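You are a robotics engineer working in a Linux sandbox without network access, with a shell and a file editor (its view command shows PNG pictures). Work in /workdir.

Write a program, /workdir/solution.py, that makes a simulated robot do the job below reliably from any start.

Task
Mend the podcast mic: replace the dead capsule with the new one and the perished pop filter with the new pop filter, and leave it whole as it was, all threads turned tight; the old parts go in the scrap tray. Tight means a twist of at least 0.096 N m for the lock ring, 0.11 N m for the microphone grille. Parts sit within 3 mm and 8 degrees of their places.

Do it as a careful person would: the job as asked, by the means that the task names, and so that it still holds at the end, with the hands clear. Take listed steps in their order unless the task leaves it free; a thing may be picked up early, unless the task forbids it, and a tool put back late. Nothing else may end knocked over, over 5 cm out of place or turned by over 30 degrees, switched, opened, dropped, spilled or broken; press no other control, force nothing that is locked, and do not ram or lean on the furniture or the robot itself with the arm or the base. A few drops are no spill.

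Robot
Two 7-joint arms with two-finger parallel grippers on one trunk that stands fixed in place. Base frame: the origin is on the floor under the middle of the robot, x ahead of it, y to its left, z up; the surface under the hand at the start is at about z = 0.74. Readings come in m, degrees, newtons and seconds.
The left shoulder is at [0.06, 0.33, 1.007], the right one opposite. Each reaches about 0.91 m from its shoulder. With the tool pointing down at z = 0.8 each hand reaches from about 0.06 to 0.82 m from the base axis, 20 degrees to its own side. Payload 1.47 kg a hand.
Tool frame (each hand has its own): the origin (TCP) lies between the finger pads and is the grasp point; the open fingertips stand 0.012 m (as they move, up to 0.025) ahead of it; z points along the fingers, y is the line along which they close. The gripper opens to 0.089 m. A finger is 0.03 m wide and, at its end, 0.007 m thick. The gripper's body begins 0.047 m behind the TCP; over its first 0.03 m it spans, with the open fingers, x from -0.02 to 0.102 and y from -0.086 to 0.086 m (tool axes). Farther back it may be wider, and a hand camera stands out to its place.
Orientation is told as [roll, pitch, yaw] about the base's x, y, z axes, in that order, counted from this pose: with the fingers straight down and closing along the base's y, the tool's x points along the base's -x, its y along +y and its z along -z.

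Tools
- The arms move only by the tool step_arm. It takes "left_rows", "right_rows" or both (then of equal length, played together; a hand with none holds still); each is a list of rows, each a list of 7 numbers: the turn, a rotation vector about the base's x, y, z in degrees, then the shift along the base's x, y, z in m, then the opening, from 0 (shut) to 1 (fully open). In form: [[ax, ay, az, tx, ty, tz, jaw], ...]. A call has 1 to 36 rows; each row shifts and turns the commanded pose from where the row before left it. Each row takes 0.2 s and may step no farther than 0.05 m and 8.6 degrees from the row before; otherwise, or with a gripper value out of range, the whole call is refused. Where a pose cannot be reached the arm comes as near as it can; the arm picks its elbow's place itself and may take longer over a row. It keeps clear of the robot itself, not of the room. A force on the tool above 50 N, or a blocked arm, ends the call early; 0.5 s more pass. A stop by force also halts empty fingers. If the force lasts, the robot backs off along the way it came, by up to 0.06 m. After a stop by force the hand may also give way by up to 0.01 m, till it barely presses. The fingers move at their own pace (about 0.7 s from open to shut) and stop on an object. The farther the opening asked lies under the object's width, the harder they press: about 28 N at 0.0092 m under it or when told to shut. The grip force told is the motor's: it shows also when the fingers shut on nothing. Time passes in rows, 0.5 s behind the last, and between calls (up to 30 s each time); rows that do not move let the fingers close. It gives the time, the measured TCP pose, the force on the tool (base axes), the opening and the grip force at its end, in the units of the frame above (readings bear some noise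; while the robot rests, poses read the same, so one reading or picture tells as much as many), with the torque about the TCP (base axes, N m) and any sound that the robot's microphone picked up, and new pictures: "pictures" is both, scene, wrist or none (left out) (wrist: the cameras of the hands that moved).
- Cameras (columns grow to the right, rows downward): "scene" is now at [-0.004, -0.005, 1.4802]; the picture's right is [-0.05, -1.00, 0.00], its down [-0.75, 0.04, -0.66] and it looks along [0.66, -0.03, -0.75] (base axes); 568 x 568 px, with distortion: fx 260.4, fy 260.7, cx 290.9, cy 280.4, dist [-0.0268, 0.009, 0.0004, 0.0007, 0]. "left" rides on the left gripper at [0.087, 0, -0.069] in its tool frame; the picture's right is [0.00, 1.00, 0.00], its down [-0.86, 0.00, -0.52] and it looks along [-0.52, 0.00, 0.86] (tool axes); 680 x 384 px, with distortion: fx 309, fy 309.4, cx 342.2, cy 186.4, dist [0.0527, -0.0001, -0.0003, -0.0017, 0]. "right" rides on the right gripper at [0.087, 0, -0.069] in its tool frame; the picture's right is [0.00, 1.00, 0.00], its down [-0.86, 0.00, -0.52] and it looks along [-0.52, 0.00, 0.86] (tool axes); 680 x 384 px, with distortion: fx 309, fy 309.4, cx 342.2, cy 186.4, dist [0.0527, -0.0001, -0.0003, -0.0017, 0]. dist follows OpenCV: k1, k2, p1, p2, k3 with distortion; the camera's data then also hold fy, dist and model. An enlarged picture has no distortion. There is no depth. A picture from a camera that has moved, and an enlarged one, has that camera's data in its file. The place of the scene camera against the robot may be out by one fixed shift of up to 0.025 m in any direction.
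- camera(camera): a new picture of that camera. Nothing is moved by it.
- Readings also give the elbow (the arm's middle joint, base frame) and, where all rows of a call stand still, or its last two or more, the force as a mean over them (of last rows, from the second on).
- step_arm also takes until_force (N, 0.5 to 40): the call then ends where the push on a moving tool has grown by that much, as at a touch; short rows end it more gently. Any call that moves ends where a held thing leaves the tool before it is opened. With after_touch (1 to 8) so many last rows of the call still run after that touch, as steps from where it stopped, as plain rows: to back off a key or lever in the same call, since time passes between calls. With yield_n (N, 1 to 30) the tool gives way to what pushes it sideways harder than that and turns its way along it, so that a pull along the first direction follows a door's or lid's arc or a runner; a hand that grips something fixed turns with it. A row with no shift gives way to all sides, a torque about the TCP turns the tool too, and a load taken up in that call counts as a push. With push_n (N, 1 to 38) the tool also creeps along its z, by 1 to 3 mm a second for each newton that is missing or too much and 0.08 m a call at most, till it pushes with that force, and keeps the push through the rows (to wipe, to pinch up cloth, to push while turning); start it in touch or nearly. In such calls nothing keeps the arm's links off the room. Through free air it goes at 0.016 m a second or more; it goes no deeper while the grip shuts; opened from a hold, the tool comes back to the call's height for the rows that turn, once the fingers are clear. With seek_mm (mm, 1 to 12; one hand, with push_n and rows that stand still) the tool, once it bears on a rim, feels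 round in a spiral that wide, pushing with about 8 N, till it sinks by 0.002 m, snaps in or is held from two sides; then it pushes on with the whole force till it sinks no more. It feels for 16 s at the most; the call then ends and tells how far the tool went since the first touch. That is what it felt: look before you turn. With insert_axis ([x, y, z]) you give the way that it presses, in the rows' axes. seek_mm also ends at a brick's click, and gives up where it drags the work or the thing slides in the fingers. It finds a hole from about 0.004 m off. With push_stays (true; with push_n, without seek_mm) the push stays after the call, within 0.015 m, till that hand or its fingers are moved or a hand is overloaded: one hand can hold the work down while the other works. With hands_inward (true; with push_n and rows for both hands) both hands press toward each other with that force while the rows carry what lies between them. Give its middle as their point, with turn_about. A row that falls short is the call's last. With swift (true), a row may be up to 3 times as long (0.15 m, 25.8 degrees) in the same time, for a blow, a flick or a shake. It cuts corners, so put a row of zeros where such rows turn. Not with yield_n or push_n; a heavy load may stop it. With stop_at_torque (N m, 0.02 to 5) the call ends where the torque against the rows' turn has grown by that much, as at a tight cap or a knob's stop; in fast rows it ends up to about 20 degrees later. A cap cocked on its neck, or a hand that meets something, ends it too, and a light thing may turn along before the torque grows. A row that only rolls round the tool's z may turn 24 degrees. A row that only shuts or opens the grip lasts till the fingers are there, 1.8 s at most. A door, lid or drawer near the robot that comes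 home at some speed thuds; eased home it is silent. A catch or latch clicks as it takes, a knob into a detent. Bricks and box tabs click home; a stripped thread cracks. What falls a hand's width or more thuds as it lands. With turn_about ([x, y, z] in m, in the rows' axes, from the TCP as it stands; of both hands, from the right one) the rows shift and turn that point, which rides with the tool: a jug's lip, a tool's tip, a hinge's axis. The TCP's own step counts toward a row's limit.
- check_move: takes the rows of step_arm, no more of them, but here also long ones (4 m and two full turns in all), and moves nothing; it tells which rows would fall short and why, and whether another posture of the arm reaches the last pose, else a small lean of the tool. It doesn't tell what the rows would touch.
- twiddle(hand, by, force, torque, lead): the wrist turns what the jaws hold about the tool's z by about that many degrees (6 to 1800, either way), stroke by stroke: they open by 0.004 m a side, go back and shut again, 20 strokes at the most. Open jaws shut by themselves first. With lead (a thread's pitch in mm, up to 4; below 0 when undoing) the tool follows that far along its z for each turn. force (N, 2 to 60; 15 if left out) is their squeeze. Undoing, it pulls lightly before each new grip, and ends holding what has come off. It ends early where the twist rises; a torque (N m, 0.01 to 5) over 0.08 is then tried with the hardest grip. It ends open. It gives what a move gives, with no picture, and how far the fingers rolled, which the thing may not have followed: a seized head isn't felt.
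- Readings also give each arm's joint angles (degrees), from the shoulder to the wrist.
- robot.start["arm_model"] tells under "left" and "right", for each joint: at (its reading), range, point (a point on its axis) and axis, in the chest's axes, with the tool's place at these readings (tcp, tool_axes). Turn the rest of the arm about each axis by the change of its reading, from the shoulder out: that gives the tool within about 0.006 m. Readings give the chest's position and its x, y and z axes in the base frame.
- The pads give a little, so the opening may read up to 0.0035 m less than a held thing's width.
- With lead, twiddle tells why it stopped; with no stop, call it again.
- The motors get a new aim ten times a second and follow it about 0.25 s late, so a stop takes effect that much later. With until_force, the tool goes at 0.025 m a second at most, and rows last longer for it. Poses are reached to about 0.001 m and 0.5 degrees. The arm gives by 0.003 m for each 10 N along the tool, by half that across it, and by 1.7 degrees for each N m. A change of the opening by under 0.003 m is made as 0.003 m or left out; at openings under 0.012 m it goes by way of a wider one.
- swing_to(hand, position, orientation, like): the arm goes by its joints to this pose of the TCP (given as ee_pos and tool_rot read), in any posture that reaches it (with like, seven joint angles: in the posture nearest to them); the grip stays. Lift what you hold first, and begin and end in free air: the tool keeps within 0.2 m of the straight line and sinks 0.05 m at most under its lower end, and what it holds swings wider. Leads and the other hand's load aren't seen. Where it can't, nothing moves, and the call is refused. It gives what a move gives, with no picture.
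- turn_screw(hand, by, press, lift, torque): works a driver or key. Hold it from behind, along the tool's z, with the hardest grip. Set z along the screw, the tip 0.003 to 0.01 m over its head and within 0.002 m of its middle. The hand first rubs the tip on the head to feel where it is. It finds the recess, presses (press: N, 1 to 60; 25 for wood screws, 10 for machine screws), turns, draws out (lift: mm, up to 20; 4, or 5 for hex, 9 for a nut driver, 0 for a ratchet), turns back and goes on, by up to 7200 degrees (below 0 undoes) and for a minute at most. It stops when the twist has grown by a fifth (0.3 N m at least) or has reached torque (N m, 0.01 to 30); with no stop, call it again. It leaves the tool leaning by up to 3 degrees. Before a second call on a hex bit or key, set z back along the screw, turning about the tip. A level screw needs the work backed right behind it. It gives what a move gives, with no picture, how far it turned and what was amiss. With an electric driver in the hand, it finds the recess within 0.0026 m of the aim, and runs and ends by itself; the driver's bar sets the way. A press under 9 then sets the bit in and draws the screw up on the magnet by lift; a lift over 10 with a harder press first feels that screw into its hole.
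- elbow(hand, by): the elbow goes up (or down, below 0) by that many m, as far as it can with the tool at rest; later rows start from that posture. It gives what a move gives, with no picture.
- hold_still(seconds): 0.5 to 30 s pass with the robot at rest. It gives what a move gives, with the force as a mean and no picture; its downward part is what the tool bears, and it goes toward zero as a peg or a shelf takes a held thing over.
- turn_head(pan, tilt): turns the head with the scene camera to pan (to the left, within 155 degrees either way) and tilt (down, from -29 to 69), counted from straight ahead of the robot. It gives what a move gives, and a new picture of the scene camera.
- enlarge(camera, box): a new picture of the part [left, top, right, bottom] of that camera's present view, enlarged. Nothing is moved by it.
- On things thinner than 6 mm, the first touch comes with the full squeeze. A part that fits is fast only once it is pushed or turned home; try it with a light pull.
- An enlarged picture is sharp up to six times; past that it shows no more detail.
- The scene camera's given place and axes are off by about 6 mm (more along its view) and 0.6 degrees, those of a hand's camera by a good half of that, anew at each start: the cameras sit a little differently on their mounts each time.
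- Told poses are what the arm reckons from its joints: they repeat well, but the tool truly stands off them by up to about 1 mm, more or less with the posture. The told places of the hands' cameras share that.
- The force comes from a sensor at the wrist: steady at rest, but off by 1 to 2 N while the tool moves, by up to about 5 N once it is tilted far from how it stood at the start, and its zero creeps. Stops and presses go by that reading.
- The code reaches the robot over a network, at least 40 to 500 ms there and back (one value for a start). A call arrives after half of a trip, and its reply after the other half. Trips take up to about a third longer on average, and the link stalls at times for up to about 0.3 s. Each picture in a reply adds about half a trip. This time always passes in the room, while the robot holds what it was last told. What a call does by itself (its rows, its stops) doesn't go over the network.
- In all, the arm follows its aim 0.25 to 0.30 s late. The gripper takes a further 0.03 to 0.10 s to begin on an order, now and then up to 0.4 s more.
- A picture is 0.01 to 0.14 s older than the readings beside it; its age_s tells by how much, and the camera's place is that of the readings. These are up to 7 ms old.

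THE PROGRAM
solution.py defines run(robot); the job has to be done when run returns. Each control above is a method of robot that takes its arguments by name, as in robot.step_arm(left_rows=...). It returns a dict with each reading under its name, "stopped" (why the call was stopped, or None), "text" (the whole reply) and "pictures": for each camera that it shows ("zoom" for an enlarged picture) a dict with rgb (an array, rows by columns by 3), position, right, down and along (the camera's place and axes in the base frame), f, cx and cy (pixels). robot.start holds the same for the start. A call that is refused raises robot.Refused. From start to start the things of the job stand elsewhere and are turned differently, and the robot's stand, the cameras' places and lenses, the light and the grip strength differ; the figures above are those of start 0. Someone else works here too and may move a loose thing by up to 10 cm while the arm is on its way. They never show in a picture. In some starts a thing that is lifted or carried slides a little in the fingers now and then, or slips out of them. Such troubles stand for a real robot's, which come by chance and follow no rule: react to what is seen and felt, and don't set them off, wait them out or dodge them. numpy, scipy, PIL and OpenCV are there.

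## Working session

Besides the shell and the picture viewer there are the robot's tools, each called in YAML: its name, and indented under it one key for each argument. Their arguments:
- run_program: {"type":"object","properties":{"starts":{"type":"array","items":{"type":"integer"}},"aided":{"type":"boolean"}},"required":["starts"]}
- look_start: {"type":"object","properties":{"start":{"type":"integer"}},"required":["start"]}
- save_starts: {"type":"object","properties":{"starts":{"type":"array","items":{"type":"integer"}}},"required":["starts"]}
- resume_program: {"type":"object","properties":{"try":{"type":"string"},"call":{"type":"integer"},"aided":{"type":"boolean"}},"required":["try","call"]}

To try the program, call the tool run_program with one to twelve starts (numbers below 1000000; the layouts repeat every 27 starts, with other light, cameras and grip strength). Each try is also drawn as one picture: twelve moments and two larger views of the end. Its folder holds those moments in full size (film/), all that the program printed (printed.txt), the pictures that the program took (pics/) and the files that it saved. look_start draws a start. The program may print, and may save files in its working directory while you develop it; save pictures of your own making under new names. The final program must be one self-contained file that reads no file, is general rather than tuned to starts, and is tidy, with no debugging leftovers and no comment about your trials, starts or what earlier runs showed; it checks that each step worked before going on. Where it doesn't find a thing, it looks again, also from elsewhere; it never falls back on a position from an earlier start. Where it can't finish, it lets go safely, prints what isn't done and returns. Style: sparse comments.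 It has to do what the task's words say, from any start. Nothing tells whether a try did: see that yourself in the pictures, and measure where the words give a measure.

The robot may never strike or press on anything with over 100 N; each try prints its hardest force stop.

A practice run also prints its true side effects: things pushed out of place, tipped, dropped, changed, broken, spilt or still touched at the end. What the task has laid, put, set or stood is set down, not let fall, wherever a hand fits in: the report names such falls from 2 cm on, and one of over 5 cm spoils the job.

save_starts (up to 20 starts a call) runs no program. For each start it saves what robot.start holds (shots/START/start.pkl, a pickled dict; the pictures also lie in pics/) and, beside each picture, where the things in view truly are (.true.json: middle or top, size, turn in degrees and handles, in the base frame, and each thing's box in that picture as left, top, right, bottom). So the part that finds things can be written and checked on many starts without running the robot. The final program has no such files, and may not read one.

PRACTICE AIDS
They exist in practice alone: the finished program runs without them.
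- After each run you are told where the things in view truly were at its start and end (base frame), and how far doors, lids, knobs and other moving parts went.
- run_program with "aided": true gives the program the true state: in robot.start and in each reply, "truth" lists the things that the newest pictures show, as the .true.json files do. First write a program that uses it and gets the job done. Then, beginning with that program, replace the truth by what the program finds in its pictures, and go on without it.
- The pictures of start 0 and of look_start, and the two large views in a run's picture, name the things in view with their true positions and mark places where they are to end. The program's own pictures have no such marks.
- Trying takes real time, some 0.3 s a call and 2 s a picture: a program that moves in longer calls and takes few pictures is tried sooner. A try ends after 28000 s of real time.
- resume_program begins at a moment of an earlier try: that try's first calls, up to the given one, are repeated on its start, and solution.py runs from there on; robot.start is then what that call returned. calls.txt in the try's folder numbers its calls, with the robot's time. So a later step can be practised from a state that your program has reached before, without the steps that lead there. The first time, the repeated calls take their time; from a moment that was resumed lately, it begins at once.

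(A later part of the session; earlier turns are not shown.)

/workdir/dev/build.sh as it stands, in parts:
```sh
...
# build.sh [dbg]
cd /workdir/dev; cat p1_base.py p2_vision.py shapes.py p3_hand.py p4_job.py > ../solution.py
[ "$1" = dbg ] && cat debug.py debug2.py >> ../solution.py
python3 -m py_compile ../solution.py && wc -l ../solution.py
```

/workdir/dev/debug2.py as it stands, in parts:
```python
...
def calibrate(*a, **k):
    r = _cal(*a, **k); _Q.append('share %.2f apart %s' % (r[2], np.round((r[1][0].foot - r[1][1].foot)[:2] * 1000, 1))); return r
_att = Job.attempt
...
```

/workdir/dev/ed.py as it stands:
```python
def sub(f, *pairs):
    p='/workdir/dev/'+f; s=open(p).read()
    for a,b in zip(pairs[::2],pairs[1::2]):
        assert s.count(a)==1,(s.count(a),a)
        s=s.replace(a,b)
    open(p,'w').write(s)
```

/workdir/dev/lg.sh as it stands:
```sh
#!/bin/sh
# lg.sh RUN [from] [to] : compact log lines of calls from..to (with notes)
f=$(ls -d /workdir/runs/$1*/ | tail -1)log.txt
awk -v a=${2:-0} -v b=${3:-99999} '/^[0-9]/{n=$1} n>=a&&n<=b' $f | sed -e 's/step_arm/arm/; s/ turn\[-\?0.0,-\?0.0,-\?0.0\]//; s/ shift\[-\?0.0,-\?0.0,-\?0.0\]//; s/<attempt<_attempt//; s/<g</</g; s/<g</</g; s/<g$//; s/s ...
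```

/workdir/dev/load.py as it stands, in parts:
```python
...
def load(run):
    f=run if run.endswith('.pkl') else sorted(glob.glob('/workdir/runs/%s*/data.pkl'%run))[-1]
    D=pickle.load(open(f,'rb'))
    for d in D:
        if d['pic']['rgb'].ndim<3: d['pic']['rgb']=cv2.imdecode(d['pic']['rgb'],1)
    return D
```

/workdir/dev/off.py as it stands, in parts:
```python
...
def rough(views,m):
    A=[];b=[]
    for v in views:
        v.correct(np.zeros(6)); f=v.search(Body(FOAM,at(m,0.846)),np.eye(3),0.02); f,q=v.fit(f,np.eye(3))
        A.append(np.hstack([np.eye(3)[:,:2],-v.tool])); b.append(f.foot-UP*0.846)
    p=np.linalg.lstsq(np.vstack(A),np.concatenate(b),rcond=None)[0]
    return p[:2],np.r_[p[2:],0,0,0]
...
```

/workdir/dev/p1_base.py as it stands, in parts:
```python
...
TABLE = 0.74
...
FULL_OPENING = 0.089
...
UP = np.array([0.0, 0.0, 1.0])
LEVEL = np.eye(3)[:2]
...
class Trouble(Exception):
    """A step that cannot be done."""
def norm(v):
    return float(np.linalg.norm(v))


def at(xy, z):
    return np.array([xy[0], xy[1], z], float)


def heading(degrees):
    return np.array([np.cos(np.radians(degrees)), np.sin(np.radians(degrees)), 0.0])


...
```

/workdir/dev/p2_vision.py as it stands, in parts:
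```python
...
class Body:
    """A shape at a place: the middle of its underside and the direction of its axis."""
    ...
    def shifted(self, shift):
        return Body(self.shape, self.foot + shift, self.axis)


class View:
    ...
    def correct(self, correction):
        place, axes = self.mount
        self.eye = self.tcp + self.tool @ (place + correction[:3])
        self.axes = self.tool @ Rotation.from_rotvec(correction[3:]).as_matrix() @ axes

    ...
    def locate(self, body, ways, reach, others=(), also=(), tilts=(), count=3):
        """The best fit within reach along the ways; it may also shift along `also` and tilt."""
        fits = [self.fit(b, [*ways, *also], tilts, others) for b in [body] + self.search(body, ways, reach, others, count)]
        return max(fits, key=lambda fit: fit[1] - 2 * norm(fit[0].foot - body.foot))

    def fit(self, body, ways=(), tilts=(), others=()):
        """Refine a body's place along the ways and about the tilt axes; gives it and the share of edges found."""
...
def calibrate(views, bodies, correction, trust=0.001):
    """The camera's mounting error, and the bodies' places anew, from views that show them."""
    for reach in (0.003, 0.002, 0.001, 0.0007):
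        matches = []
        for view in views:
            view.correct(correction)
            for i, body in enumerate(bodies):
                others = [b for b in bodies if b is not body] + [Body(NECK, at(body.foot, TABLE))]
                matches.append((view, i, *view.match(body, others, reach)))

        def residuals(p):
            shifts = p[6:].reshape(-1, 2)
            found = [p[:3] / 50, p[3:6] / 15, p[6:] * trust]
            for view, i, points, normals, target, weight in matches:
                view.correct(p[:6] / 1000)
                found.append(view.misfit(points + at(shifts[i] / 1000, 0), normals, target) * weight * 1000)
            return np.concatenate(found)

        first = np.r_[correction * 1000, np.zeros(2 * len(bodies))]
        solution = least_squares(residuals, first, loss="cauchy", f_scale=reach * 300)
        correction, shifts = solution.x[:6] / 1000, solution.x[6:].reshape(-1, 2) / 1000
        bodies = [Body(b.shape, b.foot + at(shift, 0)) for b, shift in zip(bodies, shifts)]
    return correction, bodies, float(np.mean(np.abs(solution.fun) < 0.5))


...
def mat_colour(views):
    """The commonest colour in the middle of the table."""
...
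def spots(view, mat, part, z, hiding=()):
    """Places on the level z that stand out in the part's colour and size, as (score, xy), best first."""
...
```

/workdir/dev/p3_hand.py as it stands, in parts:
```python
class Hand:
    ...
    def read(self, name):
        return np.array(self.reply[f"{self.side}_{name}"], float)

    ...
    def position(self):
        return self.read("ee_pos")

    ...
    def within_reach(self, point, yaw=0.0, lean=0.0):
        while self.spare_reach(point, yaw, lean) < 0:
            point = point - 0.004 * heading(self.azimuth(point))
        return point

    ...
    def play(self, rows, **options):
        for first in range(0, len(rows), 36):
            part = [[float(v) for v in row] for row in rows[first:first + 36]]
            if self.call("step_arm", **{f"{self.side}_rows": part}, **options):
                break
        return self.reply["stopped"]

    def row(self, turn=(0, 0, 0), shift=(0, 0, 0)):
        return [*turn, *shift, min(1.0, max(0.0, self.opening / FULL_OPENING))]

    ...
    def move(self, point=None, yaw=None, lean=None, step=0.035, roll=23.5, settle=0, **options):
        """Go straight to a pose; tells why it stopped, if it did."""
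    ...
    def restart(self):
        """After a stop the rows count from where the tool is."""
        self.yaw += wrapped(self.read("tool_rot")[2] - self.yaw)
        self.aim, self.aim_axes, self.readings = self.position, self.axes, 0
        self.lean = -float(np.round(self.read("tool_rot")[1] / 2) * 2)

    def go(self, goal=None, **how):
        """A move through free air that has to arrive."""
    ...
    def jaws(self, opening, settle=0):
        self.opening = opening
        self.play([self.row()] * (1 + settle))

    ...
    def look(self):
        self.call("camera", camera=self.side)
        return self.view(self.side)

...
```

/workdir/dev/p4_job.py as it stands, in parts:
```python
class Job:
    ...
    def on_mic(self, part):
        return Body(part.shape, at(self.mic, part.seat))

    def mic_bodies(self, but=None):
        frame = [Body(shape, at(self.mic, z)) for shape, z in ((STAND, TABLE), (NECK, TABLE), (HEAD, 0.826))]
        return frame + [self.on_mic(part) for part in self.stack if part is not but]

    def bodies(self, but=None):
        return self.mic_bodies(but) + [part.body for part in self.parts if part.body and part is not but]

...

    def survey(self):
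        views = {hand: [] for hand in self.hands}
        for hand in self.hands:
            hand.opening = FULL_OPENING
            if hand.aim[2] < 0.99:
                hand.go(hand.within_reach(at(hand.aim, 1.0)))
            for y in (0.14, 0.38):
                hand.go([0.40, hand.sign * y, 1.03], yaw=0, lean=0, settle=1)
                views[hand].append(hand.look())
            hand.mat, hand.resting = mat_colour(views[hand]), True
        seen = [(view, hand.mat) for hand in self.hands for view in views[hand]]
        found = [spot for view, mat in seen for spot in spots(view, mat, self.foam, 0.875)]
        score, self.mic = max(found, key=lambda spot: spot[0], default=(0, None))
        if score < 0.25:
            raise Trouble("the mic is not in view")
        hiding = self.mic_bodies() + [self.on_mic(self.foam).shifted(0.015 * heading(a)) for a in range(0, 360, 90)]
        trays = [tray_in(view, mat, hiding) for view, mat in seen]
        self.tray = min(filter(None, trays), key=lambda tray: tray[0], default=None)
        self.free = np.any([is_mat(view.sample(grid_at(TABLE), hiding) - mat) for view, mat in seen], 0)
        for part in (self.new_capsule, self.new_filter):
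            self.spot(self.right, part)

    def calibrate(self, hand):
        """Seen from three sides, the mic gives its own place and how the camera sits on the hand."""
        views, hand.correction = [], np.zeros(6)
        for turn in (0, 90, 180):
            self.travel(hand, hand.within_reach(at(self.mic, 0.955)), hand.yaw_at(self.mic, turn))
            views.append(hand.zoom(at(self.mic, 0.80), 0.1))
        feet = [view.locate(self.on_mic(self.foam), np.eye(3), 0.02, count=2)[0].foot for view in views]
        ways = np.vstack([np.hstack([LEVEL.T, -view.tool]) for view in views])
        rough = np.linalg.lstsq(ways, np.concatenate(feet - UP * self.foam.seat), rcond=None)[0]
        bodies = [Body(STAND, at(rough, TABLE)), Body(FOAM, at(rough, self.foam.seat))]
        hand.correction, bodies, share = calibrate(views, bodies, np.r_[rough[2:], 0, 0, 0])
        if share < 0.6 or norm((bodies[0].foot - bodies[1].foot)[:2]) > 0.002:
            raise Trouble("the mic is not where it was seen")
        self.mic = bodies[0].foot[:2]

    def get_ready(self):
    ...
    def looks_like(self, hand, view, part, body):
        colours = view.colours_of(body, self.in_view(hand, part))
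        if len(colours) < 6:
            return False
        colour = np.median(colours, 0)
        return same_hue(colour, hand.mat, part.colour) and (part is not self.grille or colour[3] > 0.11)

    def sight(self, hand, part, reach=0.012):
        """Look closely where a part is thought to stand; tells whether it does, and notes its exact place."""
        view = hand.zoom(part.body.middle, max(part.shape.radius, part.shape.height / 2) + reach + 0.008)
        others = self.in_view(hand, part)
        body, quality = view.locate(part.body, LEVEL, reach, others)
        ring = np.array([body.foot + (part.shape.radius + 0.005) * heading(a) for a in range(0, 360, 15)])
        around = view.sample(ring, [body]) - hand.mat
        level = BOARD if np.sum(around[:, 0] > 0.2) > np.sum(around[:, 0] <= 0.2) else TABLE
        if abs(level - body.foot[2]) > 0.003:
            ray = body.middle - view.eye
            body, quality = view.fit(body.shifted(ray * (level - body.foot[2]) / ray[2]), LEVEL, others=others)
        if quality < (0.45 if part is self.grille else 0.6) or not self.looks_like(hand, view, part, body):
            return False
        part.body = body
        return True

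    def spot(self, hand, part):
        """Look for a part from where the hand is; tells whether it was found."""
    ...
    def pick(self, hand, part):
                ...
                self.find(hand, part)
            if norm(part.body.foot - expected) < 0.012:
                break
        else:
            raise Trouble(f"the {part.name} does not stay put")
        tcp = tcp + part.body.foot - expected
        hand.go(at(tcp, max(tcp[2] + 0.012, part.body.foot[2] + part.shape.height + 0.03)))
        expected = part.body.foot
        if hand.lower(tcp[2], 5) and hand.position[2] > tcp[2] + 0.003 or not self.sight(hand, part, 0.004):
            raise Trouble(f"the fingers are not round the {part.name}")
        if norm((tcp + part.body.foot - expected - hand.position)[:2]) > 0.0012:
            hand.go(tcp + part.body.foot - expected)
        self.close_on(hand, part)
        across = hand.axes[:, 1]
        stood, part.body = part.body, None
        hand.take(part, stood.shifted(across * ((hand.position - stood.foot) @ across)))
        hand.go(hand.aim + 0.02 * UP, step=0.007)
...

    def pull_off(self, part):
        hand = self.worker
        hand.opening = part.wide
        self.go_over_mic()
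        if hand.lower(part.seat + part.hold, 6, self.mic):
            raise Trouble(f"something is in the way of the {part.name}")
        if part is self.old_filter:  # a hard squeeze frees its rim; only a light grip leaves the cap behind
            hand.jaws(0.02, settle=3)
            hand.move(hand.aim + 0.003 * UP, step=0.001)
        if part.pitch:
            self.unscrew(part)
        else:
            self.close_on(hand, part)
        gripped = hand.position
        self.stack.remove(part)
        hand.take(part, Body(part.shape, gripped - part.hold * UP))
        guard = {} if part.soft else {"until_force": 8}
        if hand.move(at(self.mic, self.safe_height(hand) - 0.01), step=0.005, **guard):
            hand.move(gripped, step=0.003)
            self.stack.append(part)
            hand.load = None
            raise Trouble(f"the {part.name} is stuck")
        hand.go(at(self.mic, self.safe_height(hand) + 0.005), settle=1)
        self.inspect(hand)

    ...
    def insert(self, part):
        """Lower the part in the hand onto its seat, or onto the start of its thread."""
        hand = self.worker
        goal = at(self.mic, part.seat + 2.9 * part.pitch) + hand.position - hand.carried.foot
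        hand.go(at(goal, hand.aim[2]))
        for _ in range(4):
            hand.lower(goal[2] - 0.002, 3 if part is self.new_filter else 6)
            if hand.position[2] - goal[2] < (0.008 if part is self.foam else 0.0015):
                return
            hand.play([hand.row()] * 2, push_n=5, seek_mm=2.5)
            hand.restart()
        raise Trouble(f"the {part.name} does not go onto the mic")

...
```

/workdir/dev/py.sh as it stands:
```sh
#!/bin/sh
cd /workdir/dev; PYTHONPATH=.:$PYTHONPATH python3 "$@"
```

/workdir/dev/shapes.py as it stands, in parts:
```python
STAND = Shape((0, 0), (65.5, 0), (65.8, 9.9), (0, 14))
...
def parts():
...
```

```bash
cd /workdir; W=290 dev/lg.sh 047_start1 81 105 | grep -v enlarge; echo; W=420 dev/lg.sh 047_start1 258 322 | grep -v 'enlarge\|camera'
```

```text
81 148.7 arm L n4 turn[0.0,-0.2,-0.0] shift[0.0,0.0,82.3] jaw0.0520 -> p[0.5007,0.1741,0.9191] r[-0.1,0.0,5.5] F[-0.4,-0.1,-0.2] M[0.03,-0.07,0.0] gap0.0517 g0.1 j[48,3,-29,122,2,55,-156] @move<go<fly<travel<go_over_mic
82 151.1 arm L n7 turn[0.0,0.0,-13.1] shift[118.1,-75.9,5.4] jaw0.0520 -> p[0.6194,0.0978,0.9244] r[-0.3,0.1,-7.7] F[0.0,-0.3,-0.1] M[0.05,-0.02,0.01] gap0.0517 g0.2 j[42,31,-25,85,14,67,-174] @move<go<fly<travel<go_over_mic
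# MIC [0.6191, 0.0981] true [0.619, 0.098, 0.795] yaw -51.0 q0.87 d[0.2, -0.1, 0.0] t0.0
84 154.2 arm L n8 turn[0.1,-0.0,0.0] shift[-0.1,0.1,-30.8] jaw0.0520 until_force=6 -> p[0.6194,0.0984,0.8937] r[0.2,0.2,-7.6] F[-0.1,0.1,0.0] M[-0.02,-0.03,0.01] gap0.0517 g0.1 j[42,32,-24,88,14,63,-174] @move<lower<pull_off<take_off
85 156.3 arm L n4 jaw0.0200 -> p[0.6194,0.0983,0.8941] r[0.2,0.1,-7.6] F[0.0,0.2,0.3] M[-0.01,-0.02,0.03] gap0.0351 g24.9 j[42,32,-24,88,14,63,-174] @jaws<pull_off<take_off<_attempt2
86 157.9 arm L n4 shift[0.0,0.0,3.0] jaw0.0200 -> p[0.6193,0.0983,0.8942] r[0.2,0.2,-7.6] F[1.6,-0.6,-7.1] M[-0.03,-0.08,0.05] gap0.0351 g24.4 j[42,32,-24,88,14,63,-174] @move<pull_off<take_off<_attempt2
87 160.0 arm L n1 jaw0.0346 -> p[0.619,0.0984,0.8941] r[0.3,0.1,-7.5] F[0.5,0.4,-0.5] M[-0.03,0.0,-0.01] gap0.0356 g1.8 j[42,32,-24,88,14,63,-173] @jaws<close_on<pull_off<take_off
88 161.4 arm L n3 shift[0.0,0.0,10.9] jaw0.0346 -> p[0.6183,0.0984,0.9056] r[0.0,-0.1,-7.5] F[-1.5,-0.4,-7.0] M[0.0,-0.01,0.03] gap0.0356 g2.8 j[42,31,-24,88,14,64,-173] @move<pull_off<take_off<_attempt2
89 162.7 arm L n2 shift[0.0,0.0,15.1] jaw0.0346 -> p[0.619,0.0985,0.9235] r[0.0,-0.3,-7.5] F[-0.1,0.1,0.0] M[-0.01,-0.02,0.01] gap0.0344 g0.0 j[41,30,-24,86,13,66,-173] @move<go<pull_off<take_off
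# INSPECT perished pop filter True held [0.0, -0.2, 41.3] err[0.1, 0.4, 17.2] tilt0 q0.61 d[0.1, -0.0, -7.3] t1.4 | col[0.31, -0.14, -1.15, 0.05] n69 True
91 164.7 arm L n2 turn[0.0,0.1,0.0] shift[0.0,0.0,7.2] jaw0.0346 -> p[0.6189,0.0986,0.9302] r[0.0,-0.2,-7.5] F[-0.4,0.1,-0.1] M[-0.01,-0.06,0.01] gap0.0344 g0.1 j[41,30,-24,86,13,67,-173] @move<go<fly<travel<set_down<scrap
92 167.3 arm L n9 turn[0.0,0.0,31.1] shift[-88.0,219.7,0.1] jaw0.0346 -> p[0.5313,0.3185,0.9304] r[0.0,-0.1,23.4] F[0.3,-0.3,0.0] M[0.04,0.04,0.0] gap0.0344 g0.0 j[35,3,-34,120,2,57,-157] @move<go<fly<travel<set_down<scrap
93 167.3 camera L pic33 @look<set_down<scrap<take_off
# !! inspect raised the perished pop filter slipped out of the fingers
95 170.0 arm L n1 jaw0.0464 -> p[0.5316,0.318,0.9304] r[0.0,-0.1,23.3] F[0.2,-0.2,0.0] M[0.03,0.03,0.01] gap0.0463 g0.0 j[35,3,-34,120,2,57,-157] @jaws<recover<_attempt2
96 171.4 arm L n3 turn[-0.0,0.1,-0.0] shift[0.0,0.0,-16.5] jaw0.0464 -> p[0.5312,0.3176,0.9141] r[0.0,0.0,23.3] F[0.1,-0.2,0.0] M[0.04,-0.01,0.01] gap0.0463 g0.0 j[35,4,-34,122,3,55,-157] @move<recover<_attempt2
97 173.9 arm L n8 turn[0.0,0.0,-30.9] shift[87.8,-220.4,11.1] jaw0.0464 -> p[0.6192,0.0975,0.9248] r[0.3,0.4,-7.3] F[0.0,0.0,-0.1] M[0.01,-0.01,0.01] gap0.0463 g0.1 j[42,31,-25,85,13,68,-173] @move<go<fly<travel<go_over_mic
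# MIC [0.619, 0.0983] true [0.619, 0.098, 0.795] yaw -51.0 q0.34 d[0.2, 0.1, -7.4] t1.5 | q0.89 d[-0.1, 0.3, 0.0] t0.0
# ONMIC perished pop filter 0.0001 err[0.0, 0.3, 0.0] tilt0 q0.95 d[0.0, 0.0, -2.9] t0.0 | col[0.35, -0.17, -1.44, 0.04] n72 True
100 176.7 arm L n3 turn[-0.3,-0.3,0.0] shift[-0.2,0.6,0.2] jaw0.0520 -> p[0.619,0.098,0.925] r[-0.2,-0.2,-7.3] F[-0.3,0.1,0.0] M[0.0,-0.06,0.01] gap0.0524 g0.1 j[42,30,-25,86,13,67,-173] @move<go<fly<travel<go_over_mic
# MIC [0.619, 0.0983] true [0.619, 0.098, 0.795] yaw -51.0 q0.88 d[-0.1, 0.1, 0.0] t0.0
102 179.9 arm L n8 turn[0.1,0.1,-0.0] shift[0.0,0.2,-31.0] jaw0.0520 until_force=6 -> p[0.6192,0.0981,0.8941] r[-0.2,-0.2,-7.3] F[0.0,-0.1,0.4] M[0.01,-0.01,0.01] gap0.0524 g0.1 j[41,32,-24,89,14,62,-173] @move<lower<pull_off<take_off
103 181.8 arm L n4 jaw0.0200 -> p[0.619,0.0983,0.8946] r[-0.1,-0.2,-7.2] F[-0.3,0.6,1.1] M[0.06,-0.03,0.04] gap0.0328 g24.8 j[41,32,-24,89,14,62,-173] @jaws<pull_off<take_off<_attempt2
104 183.6 arm L n4 shift[0.0,0.0,3.0] jaw0.0200 -> p[0.619,0.0983,0.8979] r[-0.2,-0.3,-7.3] F[0.0,-0.2,-0.2] M[0.04,-0.01,0.01] gap0.0328 g24.9 j[41,31,-24,88,14,63,-173] @move<pull_off<take_off<_attempt2
105 185.2 arm L n1 jaw0.0346 -> p[0.619,0.0983,0.8977] r[-0.2,-0.2,-7.3] F[0.1,-0.4,0.1] M[0.07,0.01,0.02] gap0.0351 g0.7 j[41,31,-24,88,14,63,-173] @jaws<close_on<pull_off<take_off

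258 453.5 arm L n2 shift[0.2,-0.1,0.0] jaw0.0280 -> p[0.619,0.0984,0.9247] r[-0.1,0.0,-7.5] F[0.0,-0.2,-0.1] M[0.03,-0.01,0.02] gap0.0344 g20.0 j[31,29,-11,86,6,66,-168] @move<go<insert<put_on
259 456.8 arm L n12 shift[0.0,0.0,-51.2] jaw0.0280 until_force=6 -> p[0.6195,0.0987,0.8811] r[-0.2,0.0,-7.5] F[0.5,-0.8,0.7] M[0.0,-0.02,0.01] gap0.0336 g18.2 j[32,31,-12,90,7,60,-170] STOP row 12 (left hand): the force on the tool changed by as much as was asked; the commanded pose now lies on the row's line,as far along as the tool got EXTRA {'stopped in row 12 (left hand)': "the force on the tool changed by as muc
260 464.1 arm L n2 jaw0.0280 push_n=5 seek_mm=2.5 -> p[0.6223,0.0985,0.8815] r[-0.4,0.4,-7.1] F[-0.7,0.3,0.5] M[0.02,0.06,0.01] gap0.0336 g18.9 j[31,32,-11,88,7,61,-169] STOP row 2 (left hand): it sank and bears again,or is held from two sides; the commanded pose is now the measured one EXTRA {'the left tool went since the first touch': [0.0023,-0.0004,0.0004],'stopped in row 2 (left hand)': 'it sank and bears again,
261 465.6 arm L n3 turn[0.3,-0.4,-0.0] shift[0.0,0.0,-7.8] jaw0.0280 until_force=6 -> p[0.622,0.0984,0.8814] r[-0.4,-0.1,-7.1] F[-0.6,0.2,0.5] M[0.01,0.03,0.01] gap0.0336 g17.9 j[31,31,-11,89,7,60,-169] STOP row 3 (left hand): the force on the tool changed by as much as was asked; the commanded pose now lies on the row's line,as far along as the tool got EXTRA {'stopped in row 3 (left hand)': "the force on the tool c
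262 471.8 arm L n2 jaw0.0280 push_n=5 seek_mm=2.5 -> p[0.6187,0.0988,0.8806] r[0.0,-1.2,-7.0] F[0.7,-0.8,0.7] M[0.06,-0.01,0.02] gap0.0336 g18.4 j[31,30,-11,91,6,58,-168] STOP row 2 (left hand): it sank and bears again,or is held from two sides; the commanded pose is now the measured one EXTRA {'the left tool went since the first touch': [-0.0034,0.0007,-0.0006],'stopped in row 2 (left hand)': 'it sank and bears agai
263 473.4 arm L n3 turn[-0.1,-0.8,0.0] shift[0.0,0.0,-6.9] jaw0.0280 until_force=6 -> p[0.6192,0.0984,0.8805] r[0.1,-1.6,-7.0] F[0.0,-0.3,0.6] M[0.04,-0.01,0.01] gap0.0336 g18.8 j[31,30,-11,92,6,57,-168] STOP row 3 (left hand): the force on the tool changed by as much as was asked; the commanded pose now lies on the row's line,as far along as the tool got EXTRA {'stopped in row 3 (left hand)': "the force on the tool 
264 482.7 arm L n2 jaw0.0280 push_n=5 seek_mm=2.5 -> p[0.6183,0.0988,0.8793] r[-0.3,-3.0,-6.7] F[1.0,-0.7,1.4] M[0.07,0.02,0.02] gap0.0336 g18.1 j[31,29,-10,94,5,55,-167] STOP row 2 (left hand): it sank and bears again,or is held from two sides; the commanded pose is now the measured one EXTRA {'the left tool went since the first touch': [-0.0017,0.0004,-0.0011],'stopped in row 2 (left hand)': 'it sank and bears agai
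265 484.4 arm L n3 turn[0.2,-1.0,0.0] shift[0.0,0.0,-5.6] jaw0.0280 until_force=6 -> p[0.6182,0.0987,0.8792] r[-0.1,-3.9,-6.7] F[-0.1,-0.2,1.1] M[0.04,0.02,0.01] gap0.0336 g18.0 j[31,28,-10,95,4,53,-167] STOP row 3 (left hand): the force on the tool changed by as much as was asked; the commanded pose now lies on the row's line,as far along as the tool got EXTRA {'stopped in row 3 (left hand)': "the force on the tool 
266 497.9 arm L n2 jaw0.0280 push_n=5 seek_mm=2.5 -> p[0.6183,0.0993,0.8742] r[0.0,-4.4,-6.8] F[0.1,-0.3,1.7] M[-0.01,0.02,0.01] gap0.0336 g17.9 j[30,28,-8,96,4,52,-166] STOP row 2 (left hand): it sank and bears again,or is held from two sides; the commanded pose is now the measured one EXTRA {'the left tool went since the first touch': [-0.0004,0.0011,-0.0053],'stopped in row 2 (left hand)': 'it sank and bears again
# INSPECT lock ring True held [-0.2, -0.0, 24.3] err[1.5, 0.2, -0.5] tilt3 q0.68 d[-0.4, 0.0, 9.0] t2.1
268 500.4 arm L n5 turn[0.0,0.4,-0.0] shift[0.0,0.0,37.1] jaw0.0280 -> p[0.619,0.0998,0.9118] r[-0.1,-4.0,-6.8] F[0.1,-0.5,0.0] M[0.08,0.01,0.01] gap0.0336 g18.3 j[29,26,-8,93,3,58,-166] @move<go<recover<_attempt2
269 502.7 arm L n7 turn[0.1,-0.0,-3.6] shift[-50.2,-132.4,-0.5] jaw0.0280 -> p[0.5678,-0.0333,0.9103] r[0.3,-4.0,-10.4] F[-0.1,-0.4,0.4] M[0.07,-0.01,0.02] gap0.0336 g17.8 j[39,30,-3,86,0,60,-154] @move<go<fly<travel<set_down<park
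# INSPECT lock ring True held [-0.2, -0.0, 24.3] err[0.9, 0.6, -0.4] tilt3 q0.77 d[-0.6, 0.1, 5.0] t0.9
272 506.2 arm L n5 turn[-0.1,0.0,-0.0] shift[0.4,0.2,-130.3] jaw0.0280 -> p[0.5686,-0.0323,0.7799] r[-0.1,-3.9,-10.4] F[-0.1,-0.5,-0.1] M[0.08,-0.01,0.02] gap0.0336 g18.7 j[38,40,-3,92,0,44,-154] @move<go<set_down<park<recover
273 508.2 arm L n6 shift[0.0,0.0,-22.9] jaw0.0280 until_force=3 -> p[0.569,-0.0332,0.7664] r[-0.1,-3.9,-10.4] F[0.4,-0.4,0.4] M[0.07,0.04,0.01] gap0.0336 g18.1 j[39,42,-4,92,2,42,-155] STOP row 6 (left hand): the force on the tool changed by as much as was asked; the commanded pose now lies on the row's line,as far along as the tool got EXTRA {'stopped in row 6 (left hand)': "the force on the tool changed by as much 
274 509.5 arm L n1 jaw0.0470 -> p[0.569,-0.0331,0.7664] r[0.0,-3.9,-10.4] F[0.2,0.0,0.5] M[0.05,0.02,0.02] gap0.0472 g0.0 j[39,42,-4,92,2,42,-155] @jaws<set_down<park<recover<attempt
275 511.1 arm L n4 turn[0.1,-0.1,0.0] shift[0.0,0.0,51.6] jaw0.0470 -> p[0.5688,-0.0327,0.8181] r[0.1,-4.2,-10.4] F[0.3,-0.2,0.5] M[0.04,0.05,0.01] gap0.0472 g0.0 j[39,36,-4,92,0,48,-154] @move<go<set_down<park<recover
# SIGHT lock ring True [0.5688, -0.0335, 0.74] err[0.8, 0.5, 0.6] tilt0 q0.94 d[-1.3, -0.1, 0.0] t0.0 | col[0.09, -0.04, -0.61, 0.05] n120 True
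277 513.4 arm L n1 jaw0.0592 -> p[0.5687,-0.0328,0.8178] r[0.2,-4.2,-10.4] F[0.1,-0.4,0.5] M[0.05,0.01,0.02] gap0.0592 g0.0 j[39,36,-4,92,0,48,-154] @jaws<recover<_attempt2
278 515.8 arm L n8 turn[-0.0,0.2,0.0] shift[0.0,0.0,92.6] jaw0.0592 -> p[0.5685,-0.0326,0.9096] r[0.2,-4.2,-10.4] F[0.2,-0.2,0.1] M[0.03,0.03,0.03] gap0.0592 g0.1 j[38,30,-3,87,-1,60,-154] @move<recover<_attempt2
279 517.1 arm L n1 turn[0.7,3.9,-0.1] shift[0.0,-0.7,0.0] jaw0.0510 -> p[0.5688,-0.0337,0.9107] r[0.1,0.2,-10.4] F[-0.3,-0.4,0.5] M[0.07,-0.05,0.02] gap0.0512 g0.0 j[37,33,-2,80,1,67,-156] @move<go<fly<travel<pick<fetch
280 519.0 arm L n5 turn[-0.1,-0.1,-0.0] shift[0.0,0.1,-92.7] jaw0.0510 -> p[0.5682,-0.0335,0.8175] r[-0.1,-0.1,-10.4] F[-0.3,-0.3,0.8] M[0.06,-0.06,0.01] gap0.0512 g0.1 j[38,39,-3,87,2,54,-156] @move<go<fly<travel<pick<fetch
# SIGHT lock ring True [0.5678, -0.0335, 0.74] err[-0.2, 0.5, 0.6] tilt0 q0.87 d[-1.0, -0.0, 0.0] t0.0 | col[0.09, -0.04, -0.62, 0.05] n120 True
282 522.3 arm L n2 shift[-0.8,0.0,-26.6] jaw0.0510 -> p[0.568,-0.0341,0.7919] r[-0.1,-0.1,-10.4] F[0.2,-0.3,0.4] M[0.06,0.01,0.01] gap0.0512 g0.0 j[38,41,-2,88,2,51,-156] @move<go<pick<fetch<put_on<attempt
283 524.3 arm L n6 shift[0.0,0.0,-23.4] jaw0.0510 until_force=5 -> p[0.568,-0.0337,0.768] r[-0.1,-0.1,-10.4] F[0.1,-0.2,0.8] M[0.06,0.01,0.02] gap0.0512 g0.0 j[37,44,-2,88,2,48,-156] @move<lower<pick<fetch<put_on<attempt
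# SIGHT lock ring True [0.5681, -0.0334, 0.74] err[0.1, 0.6, 0.6] tilt0 q0.91 d[0.3, 0.2, 0.0] t0.0 | col[0.08, -0.03, -0.71, 0.05] n118 True
285 527.5 arm L n1 jaw0.0280 -> p[0.568,-0.0339,0.7683] r[-0.1,-0.1,-10.4] F[0.0,-0.3,0.8] M[0.06,0.0,0.02] gap0.034 g19.1 j[37,44,-2,88,2,48,-156] @jaws<close_on<pick<fetch<put_on<attempt
286 528.9 arm L n3 shift[0.0,0.0,20.0] jaw0.0280 -> p[0.5682,-0.0325,0.7872] r[-0.1,-0.1,-10.4] F[-0.2,0.2,0.0] M[-0.01,-0.03,0.01] gap0.034 g20.0 j[39,42,-4,88,3,50,-157] @move<go<pick<fetch<put_on<attempt
287 530.8 arm L n5 shift[0.0,0.0,126.2] jaw0.0280 -> p[0.5675,-0.0325,0.913] r[-0.1,0.0,-10.4] F[0.0,-0.3,0.0] M[0.06,-0.01,0.01] gap0.034 g19.6 j[38,33,-3,81,2,66,-156] @move<go<fly<travel<go_over_mic
288 533.0 arm L n7 turn[0.0,-0.0,3.0] shift[51.1,131.6,11.1] jaw0.0280 -> p[0.6191,0.099,0.9249] r[-0.1,-0.1,-7.5] F[0.2,-0.1,0.1] M[0.04,0.02,0.02] gap0.034 g19.8 j[28,28,-7,86,4,66,-167] @move<go<fly<travel<go_over_mic
# MIC [0.619, 0.0984] true [0.619, 0.098, 0.795] yaw -51.0 q0.91 d[0.2, 0.3, 0.0] t0.0
# INSPECT lock ring True held [0.0, 0.0, 28.3] err[0.1, 0.9, 0.2] tilt0 q0.88 d[-0.0, 0.0, 5.4] t0.2
291 535.9 arm L n2 shift[0.0,0.1,0.0] jaw0.0280 -> p[0.619,0.0986,0.9248] r[-0.1,-0.1,-7.5] F[0.2,-0.2,0.3] M[0.06,0.02,0.02] gap0.034 g20.0 j[28,28,-7,86,4,66,-167] @move<go<insert<put_on
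292 538.9 arm L n12 shift[0.0,0.0,-51.0] jaw0.0280 until_force=6 -> p[0.6193,0.0982,0.89] r[-0.1,-0.1,-7.5] F[-0.4,0.0,0.9] M[0.03,-0.05,0.02] gap0.034 g19.6 j[27,30,-6,89,4,61,-167] STOP row 11 (left hand): the force on the tool changed by as much as was asked; the commanded pose now lies on the row's line,as far along as the tool got EXTRA {'stopped in row 11 (left hand)': "the force on the tool changed by as much 
293 543.6 arm L n2 jaw0.0280 push_n=5 seek_mm=2.5 -> p[0.6186,0.0986,0.8755] r[0.0,0.0,-7.4] F[0.4,-0.3,1.5] M[0.07,-0.01,0.01] gap0.034 g19.3 j[27,31,-6,90,3,59,-167] STOP row 2 (left hand): it sank and bears again,or is held from two sides; the commanded pose is now the measured one EXTRA {'the left tool went since the first touch': [-0.0008,0.0002,-0.0144],'stopped in row 2 (left hand)': 'it sank and bears again,o
294 544.7 arm L n1 shift[0.0,0.0,-1.6] jaw0.0280 until_force=6 -> p[0.6186,0.0986,0.8754] r[0.0,-0.1,-7.4] F[-1.1,0.3,4.5] M[0.06,0.06,0.0] gap0.034 g19.2 j[27,31,-6,90,3,59,-167] @move<lower<insert<put_on
295 546.3 arm L n1 jaw0.0450 -> p[0.6185,0.0986,0.8753] r[0.0,-0.1,-7.4] F[-0.2,-0.4,0.4] M[0.07,-0.04,0.01] gap0.0452 g0.1 j[27,31,-6,90,3,59,-167] @jaws<regrip<screw<put_on<attempt
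296 549.8 arm L n13 turn[0.0,0.0,304.9] shift[0.4,-0.2,0.0] jaw0.0450 -> p[0.6189,0.0984,0.8736] r[0.1,0.0,-62.3] F[0.1,-0.6,0.6] M[0.1,-0.01,0.01] gap0.0452 g0.1 j[64,47,-58,88,42,69,116] @move<go<regrip<screw<put_on
297 551.5 arm L n1 jaw0.0280 -> p[0.6192,0.0983,0.8737] r[0.1,-0.1,-62.5] F[0.0,-0.3,0.6] M[0.07,-0.03,0.01] gap0.0344 g19.6 j[64,47,-58,88,41,69,116] @jaws<close_on<regrip<screw<put_on
298 555.6 arm L n14 turn[-0.0,0.1,-305.0] shift[0.1,0.0,-1.1] jaw0.0280 stop_at_torque=0.25 -> p[0.6195,0.0986,0.8732] r[-0.3,-0.4,-7.5] F[-0.2,-0.1,2.6] M[0.13,0.02,-0.01] gap0.034 g18.7 j[27,31,-5,91,3,58,-167] @move<twist<screw<put_on<attempt
299 556.8 arm L n1 jaw0.0450 -> p[0.6189,0.0987,0.8729] r[-0.2,-0.3,-7.5] F[0.1,-0.4,0.5] M[0.06,0.01,0.01] gap0.0452 g0.0 j[27,31,-5,91,3,58,-167] @jaws<regrip<screw<put_on<attempt
300 560.3 arm L n13 turn[0.0,0.0,305.0] jaw0.0450 -> p[0.6194,0.0988,0.8731] r[0.1,-0.5,-62.5] F[0.2,-0.1,0.7] M[0.03,0.03,0.01] gap0.0452 g0.0 j[64,46,-58,88,41,68,116] @move<go<regrip<screw<put_on
301 561.5 arm L n1 jaw0.0280 -> p[0.6191,0.0987,0.8727] r[0.0,-0.4,-62.8] F[0.0,-0.1,0.8] M[0.04,0.0,0.01] gap0.0344 g19.3 j[64,46,-58,88,41,68,116] @jaws<close_on<regrip<screw<put_on
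302 565.2 arm L n14 turn[0.2,0.1,-305.0] shift[-0.2,-0.2,-1.1] jaw0.0280 stop_at_torque=0.25 -> p[0.6193,0.0984,0.8724] r[-0.4,0.0,-7.7] F[0.4,0.4,3.1] M[0.1,0.01,-0.02] gap0.034 g18.0 j[26,31,-4,90,3,59,-167] @move<twist<screw<put_on<attempt
303 566.4 arm L n1 jaw0.0450 -> p[0.619,0.0982,0.8721] r[-0.4,0.0,-7.6] F[0.0,-0.3,0.6] M[0.05,0.0,0.0] gap0.0452 g0.1 j[26,31,-4,90,3,58,-167] @jaws<regrip<screw<put_on<attempt
304 569.9 arm L n13 turn[0.0,0.0,305.0] jaw0.0450 -> p[0.6186,0.098,0.8709] r[-0.4,-0.1,-62.4] F[0.0,0.2,0.2] M[-0.02,0.0,0.01] gap0.0452 g0.0 j[64,46,-57,88,41,69,116] @move<go<regrip<screw<put_on
305 571.1 arm L n1 jaw0.0280 -> p[0.6195,0.0984,0.8724] r[-0.3,-0.2,-62.7] F[-0.6,0.4,2.5] M[0.04,-0.03,0.0] gap0.0344 g19.0 j[63,46,-57,88,41,69,116] @jaws<close_on<regrip<screw<put_on
306 575.3 arm L n14 turn[0.1,-0.1,-305.0] shift[0.1,0.2,-1.1] jaw0.0280 stop_at_torque=0.25 -> p[0.6195,0.0986,0.8716] r[-0.3,-0.2,-8.0] F[0.2,0.1,3.1] M[0.06,0.04,0.04] gap0.034 g18.5 j[26,31,-5,90,3,58,-168] @move<twist<screw<put_on<attempt
307 576.5 arm L n1 jaw0.0450 -> p[0.6194,0.0986,0.8703] r[-0.3,-0.1,-7.6] F[-0.1,-0.5,0.3] M[0.09,-0.02,0.02] gap0.0452 g0.2 j[26,31,-5,91,3,58,-167] @jaws<regrip<screw<put_on<attempt
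308 580.0 arm L n13 turn[0.0,0.0,305.0] jaw0.0450 -> p[0.6189,0.0986,0.8706] r[0.0,-0.2,-62.3] F[0.1,-0.6,0.6] M[0.1,0.0,0.02] gap0.0452 g0.0 j[64,46,-57,88,41,68,116] @move<go<regrip<screw<put_on
309 581.2 arm L n1 jaw0.0280 -> p[0.6191,0.0987,0.8705] r[0.0,-0.2,-62.5] F[0.4,-0.2,0.7] M[0.05,0.02,0.02] gap0.0344 g19.3 j[64,46,-57,88,41,68,116] @jaws<close_on<regrip<screw<put_on
310 582.7 arm L n3 turn[0.0,0.0,-45.0] shift[0.1,-0.1,-0.2] jaw0.0280 stop_at_torque=0.25 -> p[0.6193,0.0988,0.8705] r[0.1,0.0,-107.7] F[0.7,-0.3,0.7] M[0.11,-0.07,-0.01] gap0.0344 g19.3 j[60,42,-50,89,35,66,74] @move<twist<screw<put_on<attempt
311 589.5 arm L n30 turn[0.0,0.0,-240.0] shift[0.0,0.0,-0.8] jaw0.0280 stop_at_torque=0.13 -> p[0.6189,0.0985,0.87] r[-0.2,0.0,12.3] F[-0.8,0.2,3.3] M[0.06,-0.02,0.02] gap0.0344 g19.6 j[30,31,-9,90,6,58,-148] @move<twist<screw<put_on<attempt
312 591.0 arm L n3 turn[0.0,0.0,-20.0] shift[0.0,0.0,-0.1] jaw0.0280 stop_at_torque=0.13 -> p[0.6189,0.0986,0.87] r[-0.2,-0.1,-7.5] F[-0.4,-0.3,3.1] M[0.09,-0.02,0.03] gap0.0344 g19.6 j[26,31,-5,91,3,58,-167] @move<twist<screw<put_on<attempt
313 592.2 arm L n1 jaw0.0450 -> p[0.6188,0.0984,0.8696] r[-0.2,0.1,-7.6] F[-0.5,-0.1,0.2] M[0.02,-0.08,0.02] gap0.0448 g0.0 j[26,31,-4,90,3,58,-167] @jaws<regrip<screw<put_on<attempt
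314 595.7 arm L n13 turn[0.0,0.0,305.0] jaw0.0450 -> p[0.6191,0.0982,0.8696] r[-0.1,-0.1,-62.5] F[-0.3,-1.0,0.7] M[0.16,-0.06,0.01] gap0.0448 g0.1 j[64,47,-58,88,42,69,116] @move<go<regrip<screw<put_on
315 597.5 arm L n1 jaw0.0280 -> p[0.6192,0.0984,0.8693] r[-0.1,0.0,-62.7] F[-0.2,-0.3,0.7] M[0.05,-0.06,0.01] gap0.0349 g19.2 j[64,47,-58,88,42,69,116] @jaws<close_on<regrip<screw<put_on
316 601.3 arm L n31 turn[0.0,-0.0,-240.0] shift[-0.1,0.1,-0.8] jaw0.0280 stop_at_torque=0.13 -> p[0.6187,0.0983,0.8692] r[0.1,0.2,-160.5] F[0.4,-0.8,0.5] M[0.08,0.02,-0.13] gap0.0336 g18.2 j[54,38,-40,90,27,62,26] STOP row 14 (left hand): the torque grew by the amount asked; the commanded pose is now the measured one EXTRA {'stopped in row 14 (left hand)': 'the torque grew by the amount asked; the commanded pose is n
317 602.8 arm L n3 turn[0.0,0.2,-3.0] jaw0.0280 -> p[0.6187,0.0983,0.8692] r[0.1,0.2,-162.6] F[-0.6,-0.5,0.7] M[0.12,-0.05,0.21] gap0.0336 g17.8 j[53,38,-40,90,26,62,24] @move<screw<put_on
318 604.0 arm L n2 turn[0.0,0.0,-3.0] jaw0.0280 -> p[0.6187,0.0983,0.8692] r[0.1,0.2,-165.6] F[-0.8,-0.4,0.9] M[0.14,-0.02,0.22] gap0.0336 g17.7 j[53,38,-39,90,26,62,21] @move<screw<put_on
319 605.2 arm L n2 turn[0.0,0.0,-3.0] jaw0.0280 -> p[0.6189,0.0984,0.8692] r[0.1,0.2,-168.7] F[0.0,-0.2,0.4] M[-0.01,-0.04,0.32] gap0.034 g17.8 j[52,37,-39,90,25,62,19] @move<screw<put_on
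# SCREW lock ring 1317.9969
320 606.5 arm L n1 jaw0.0510 -> p[0.6186,0.0983,0.8692] r[0.0,0.0,-169.3] F[-0.1,-0.1,0.2] M[0.03,-0.02,0.02] gap0.0512 g0.2 j[52,37,-38,90,25,62,18] @jaws<put_on<_attempt2
321 607.9 arm L n3 shift[0.3,0.1,51.5] jaw0.0510 -> p[0.6188,0.0983,0.921] r[0.1,0.0,-169.3] F[-0.2,-0.7,0.2] M[0.09,-0.04,0.01] gap0.0512 g0.1 j[52,34,-39,86,23,68,20] @move<go<put_on<_attempt2
# ONMIC lock ring -0.0003 err[0.0, 0.4, 0.6] tilt0 q0.81 d[0.0, 0.0, -3.3] t0.0 | col[0.16, -0.04, -0.8, 0.05] n71 True
# ==== STEP put_on resonator cap t 607.9 call 323
```

```bash
cd /workdir/dev; cat > /tmp/e.py <<'E'
from ed import sub
sub('p4_job.py','''    def survey(self):
        views = {hand: [] for hand in self.hands}
        for hand in self.hands:
            hand.opening = FULL_OPENING
            if hand.aim[2] < 0.99:
                hand.go(hand.within_reach(at(hand.aim, 1.0)))
            for y in (0.14, 0.38):
                hand.go([0.40, hand.sign * y, 1.03], yaw=0, lean=0, settle=1)
                views[hand].append(hand.look())
            hand.mat, hand.resting = mat_colour(views[hand]), True
        seen = [(view, hand.mat) for hand in self.hands for view in views[hand]]
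        found = [spot for view, mat in seen for spot in spots(view, mat, self.foam, 0.875)]
        score, self.mic = max(found, key=lambda spot: spot[0], default=(0, None))
        if score < 0.25:
            raise Trouble("the mic is not in view")
        hiding = self.mic_bodies() + [self.on_mic(self.foam).shifted(0.015 * heading(a)) for a in range(0, 360, 90)]
''','''    def look_round(self, hand, ahead):
        hand.opening, views = FULL_OPENING, []
        if hand.aim[2] < 0.99:
            hand.go(hand.within_reach(at(hand.aim, 1.0)))
        for y in (0.14, 0.38):
            hand.go([ahead, hand.sign * y, 1.03], yaw=0, lean=0, settle=1)
            views.append(hand.look())
        hand.mat, hand.resting = mat_colour(views), True
        return [(view, hand.mat) for view in views]

    def survey(self):
        """Find the mic by its windshield and stand, then the tray, the bare mat and the new parts."""
        for ahead in (0.40, 0.48, 0.32):
            seen = self.look_round(self.left, ahead) + self.look_round(self.right, ahead)
            stands = [view.locate(Body(STAND, at(xy, TABLE)), LEVEL, 0.06, count=4)
                      for view, mat in seen for score, xy in spots(view, mat, self.foam, 0.875)[:2] if score > 0.25]
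            stand, quality = max(stands, key=lambda fit: fit[1], default=(None, 0))
            if quality > 0.25:
                break
        else:
            raise Trouble("the mic is not in view")
        self.mic = stand.foot[:2]
        hiding = self.mic_bodies() + [self.on_mic(self.foam).shifted(0.015 * heading(a)) for a in range(0, 360, 90)]
''','''        hand.correction, bodies, share = calibrate(views, bodies, np.r_[rough[2:], 0, 0, 0])
        if share < 0.6 or norm((bodies[0].foot - bodies[1].foot)[:2]) > 0.002:
            raise Trouble("the mic is not where it was seen")
        self.mic = bodies[0].foot[:2]
''','''        hand.correction, (stand, foam) = calibrate(views, bodies, np.r_[rough[2:], 0, 0, 0])
        self.mic = stand.foot[:2]
        for view in views:
            view.correct(hand.correction)
            found, quality = view.fit(stand, LEVEL, others=self.mic_bodies()[1:])
            if quality < 0.55 or max(norm(self.mic - body.foot[:2]) for body in (found, foam)) > 0.002:
                raise Trouble("the mic is not where it was seen")
''','''    def sight(self, hand, part, reach=0.012):''','''    def sight(self, hand, part, reach=0.012, known=False):''',
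'''        if quality < (0.45 if part is self.grille else 0.6) or not self.looks_like(hand, view, part, body):
            return False
''','''        if quality < (0.45 if part is self.grille else 0.6) or not (known or self.looks_like(hand, view, part, body)):
            return False
''','''or not self.sight(hand, part, 0.004):''','''or not self.sight(hand, part, 0.004, True):''',
'''        if part is self.old_filter:  # a hard squeeze frees its rim; only a light grip leaves the cap behind
            hand.jaws(0.02, settle=3)
            hand.move(hand.aim + 0.003 * UP, step=0.001)
''','''        if part is self.old_filter:
            self.loosen_filter()
''','''    def pull_off(self, part):
''','''    def loosen_filter(self):
        """It takes a hard squeeze to pull its rim free, but only a light grip leaves the cap inside it behind."""
        hand = self.worker
        idle, seated = hand.read("ft_force")[2], hand.position[2]
        hand.jaws(0.02, settle=3)
        for _ in range(4):
            hand.move(hand.aim + 0.002 * UP, step=0.001, settle=1)
            if hand.position[2] > seated + 0.0015 and idle - hand.read("ft_force")[2] < 3:
                break
        hand.restart()

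    def pull_off(self, part):
''','''            hand.play([hand.row()] * 2, push_n=5, seek_mm=2.5)
            hand.restart()
''','''            caught = hand.position[2]
            hand.play([hand.row()] * 2, push_n=5, seek_mm=2.5)
            hand.restart()
            if hand.position[2] > caught - 0.0015:
                hand.move(at(goal, caught + 0.0015))
''')
sub('p2_vision.py','''    return correction, bodies, float(np.mean(np.abs(solution.fun) < 0.5))''','''    return correction, bodies''')
sub('p3_hand.py','''        self.lean = -float(np.round(self.read("tool_rot")[1] / 2) * 2)
''','''        if abs(self.lean + self.read("tool_rot")[1]) > 6:
            self.lean = -float(self.read("tool_rot")[1])
''')
sub('debug2.py',"""_Q.append('share %.2f apart %s' % (r[2], np.round""","""_Q.append('apart %s' % (np.round""")
E
./py.sh /tmp/e.py && ./build.sh dbg
cat > /tmp/a.py <<'E'
from off import *
import glob,time
P=parts()
for f in sorted(glob.glob('/workdir/runs/*/data.pkl')):
    try: D=load(f)
    except Exception as e: continue
    I=[i for i,d in enumerate(D) if d['tag'].startswith('look<survey') and 'pos' in d]
    if len(I)<4 or 'podcast mic' not in D[-1].get('all',D[I[3]]['all']): continue
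    I=I[:4]; tr=[d['all']['podcast mic']['centre'] for d in D if 'podcast mic' in d.get('all',{})][0]
    out=[]
    t=time.process_time()
    for k,i in enumerate(I):
        v=view(D[i],np.zeros(6)); m=mat_colour([view(D[j]) for j in (I[:2] if k<2 else I[2:])])
        for s,xy in spots(v,m,P[0],0.875)[:2]:
            if s>.25:
                b,q=v.locate(Body(STAND,at(xy,TABLE)),LEVEL,0.06,count=4); out.append('%d:s%.2f q%.2f e%.0f'%(k,s,q,1000*norm(b.foot[:2]-tr[:2])))
    print(f.split('/')[-2],' | '.join(out),'%.1fs'%(time.process_time()-t))
E
./py.sh /tmp/a.py
```

```text
1316 ../solution.py
030_start1 0:s0.68 q0.46 e1 | 1:s0.37 q0.72 e1 1.3s
032_start1 0:s0.68 q0.46 e1 | 1:s0.36 q0.71 e2 1.3s
035_start1 0:s0.68 q0.47 e1 | 1:s0.36 q0.72 e1 1.1s
038_start1 0:s0.69 q0.47 e1 | 1:s0.38 q0.70 e1 1.3s
047_start0 0:s0.34 q0.68 e6 | 1:s0.64 q0.61 e6 | 2:s0.59 q0.51 e7 | 3:s0.60 q0.42 e14 1.9s
047_start1 0:s0.68 q0.47 e1 | 1:s0.37 q0.69 e1 1.3s
```

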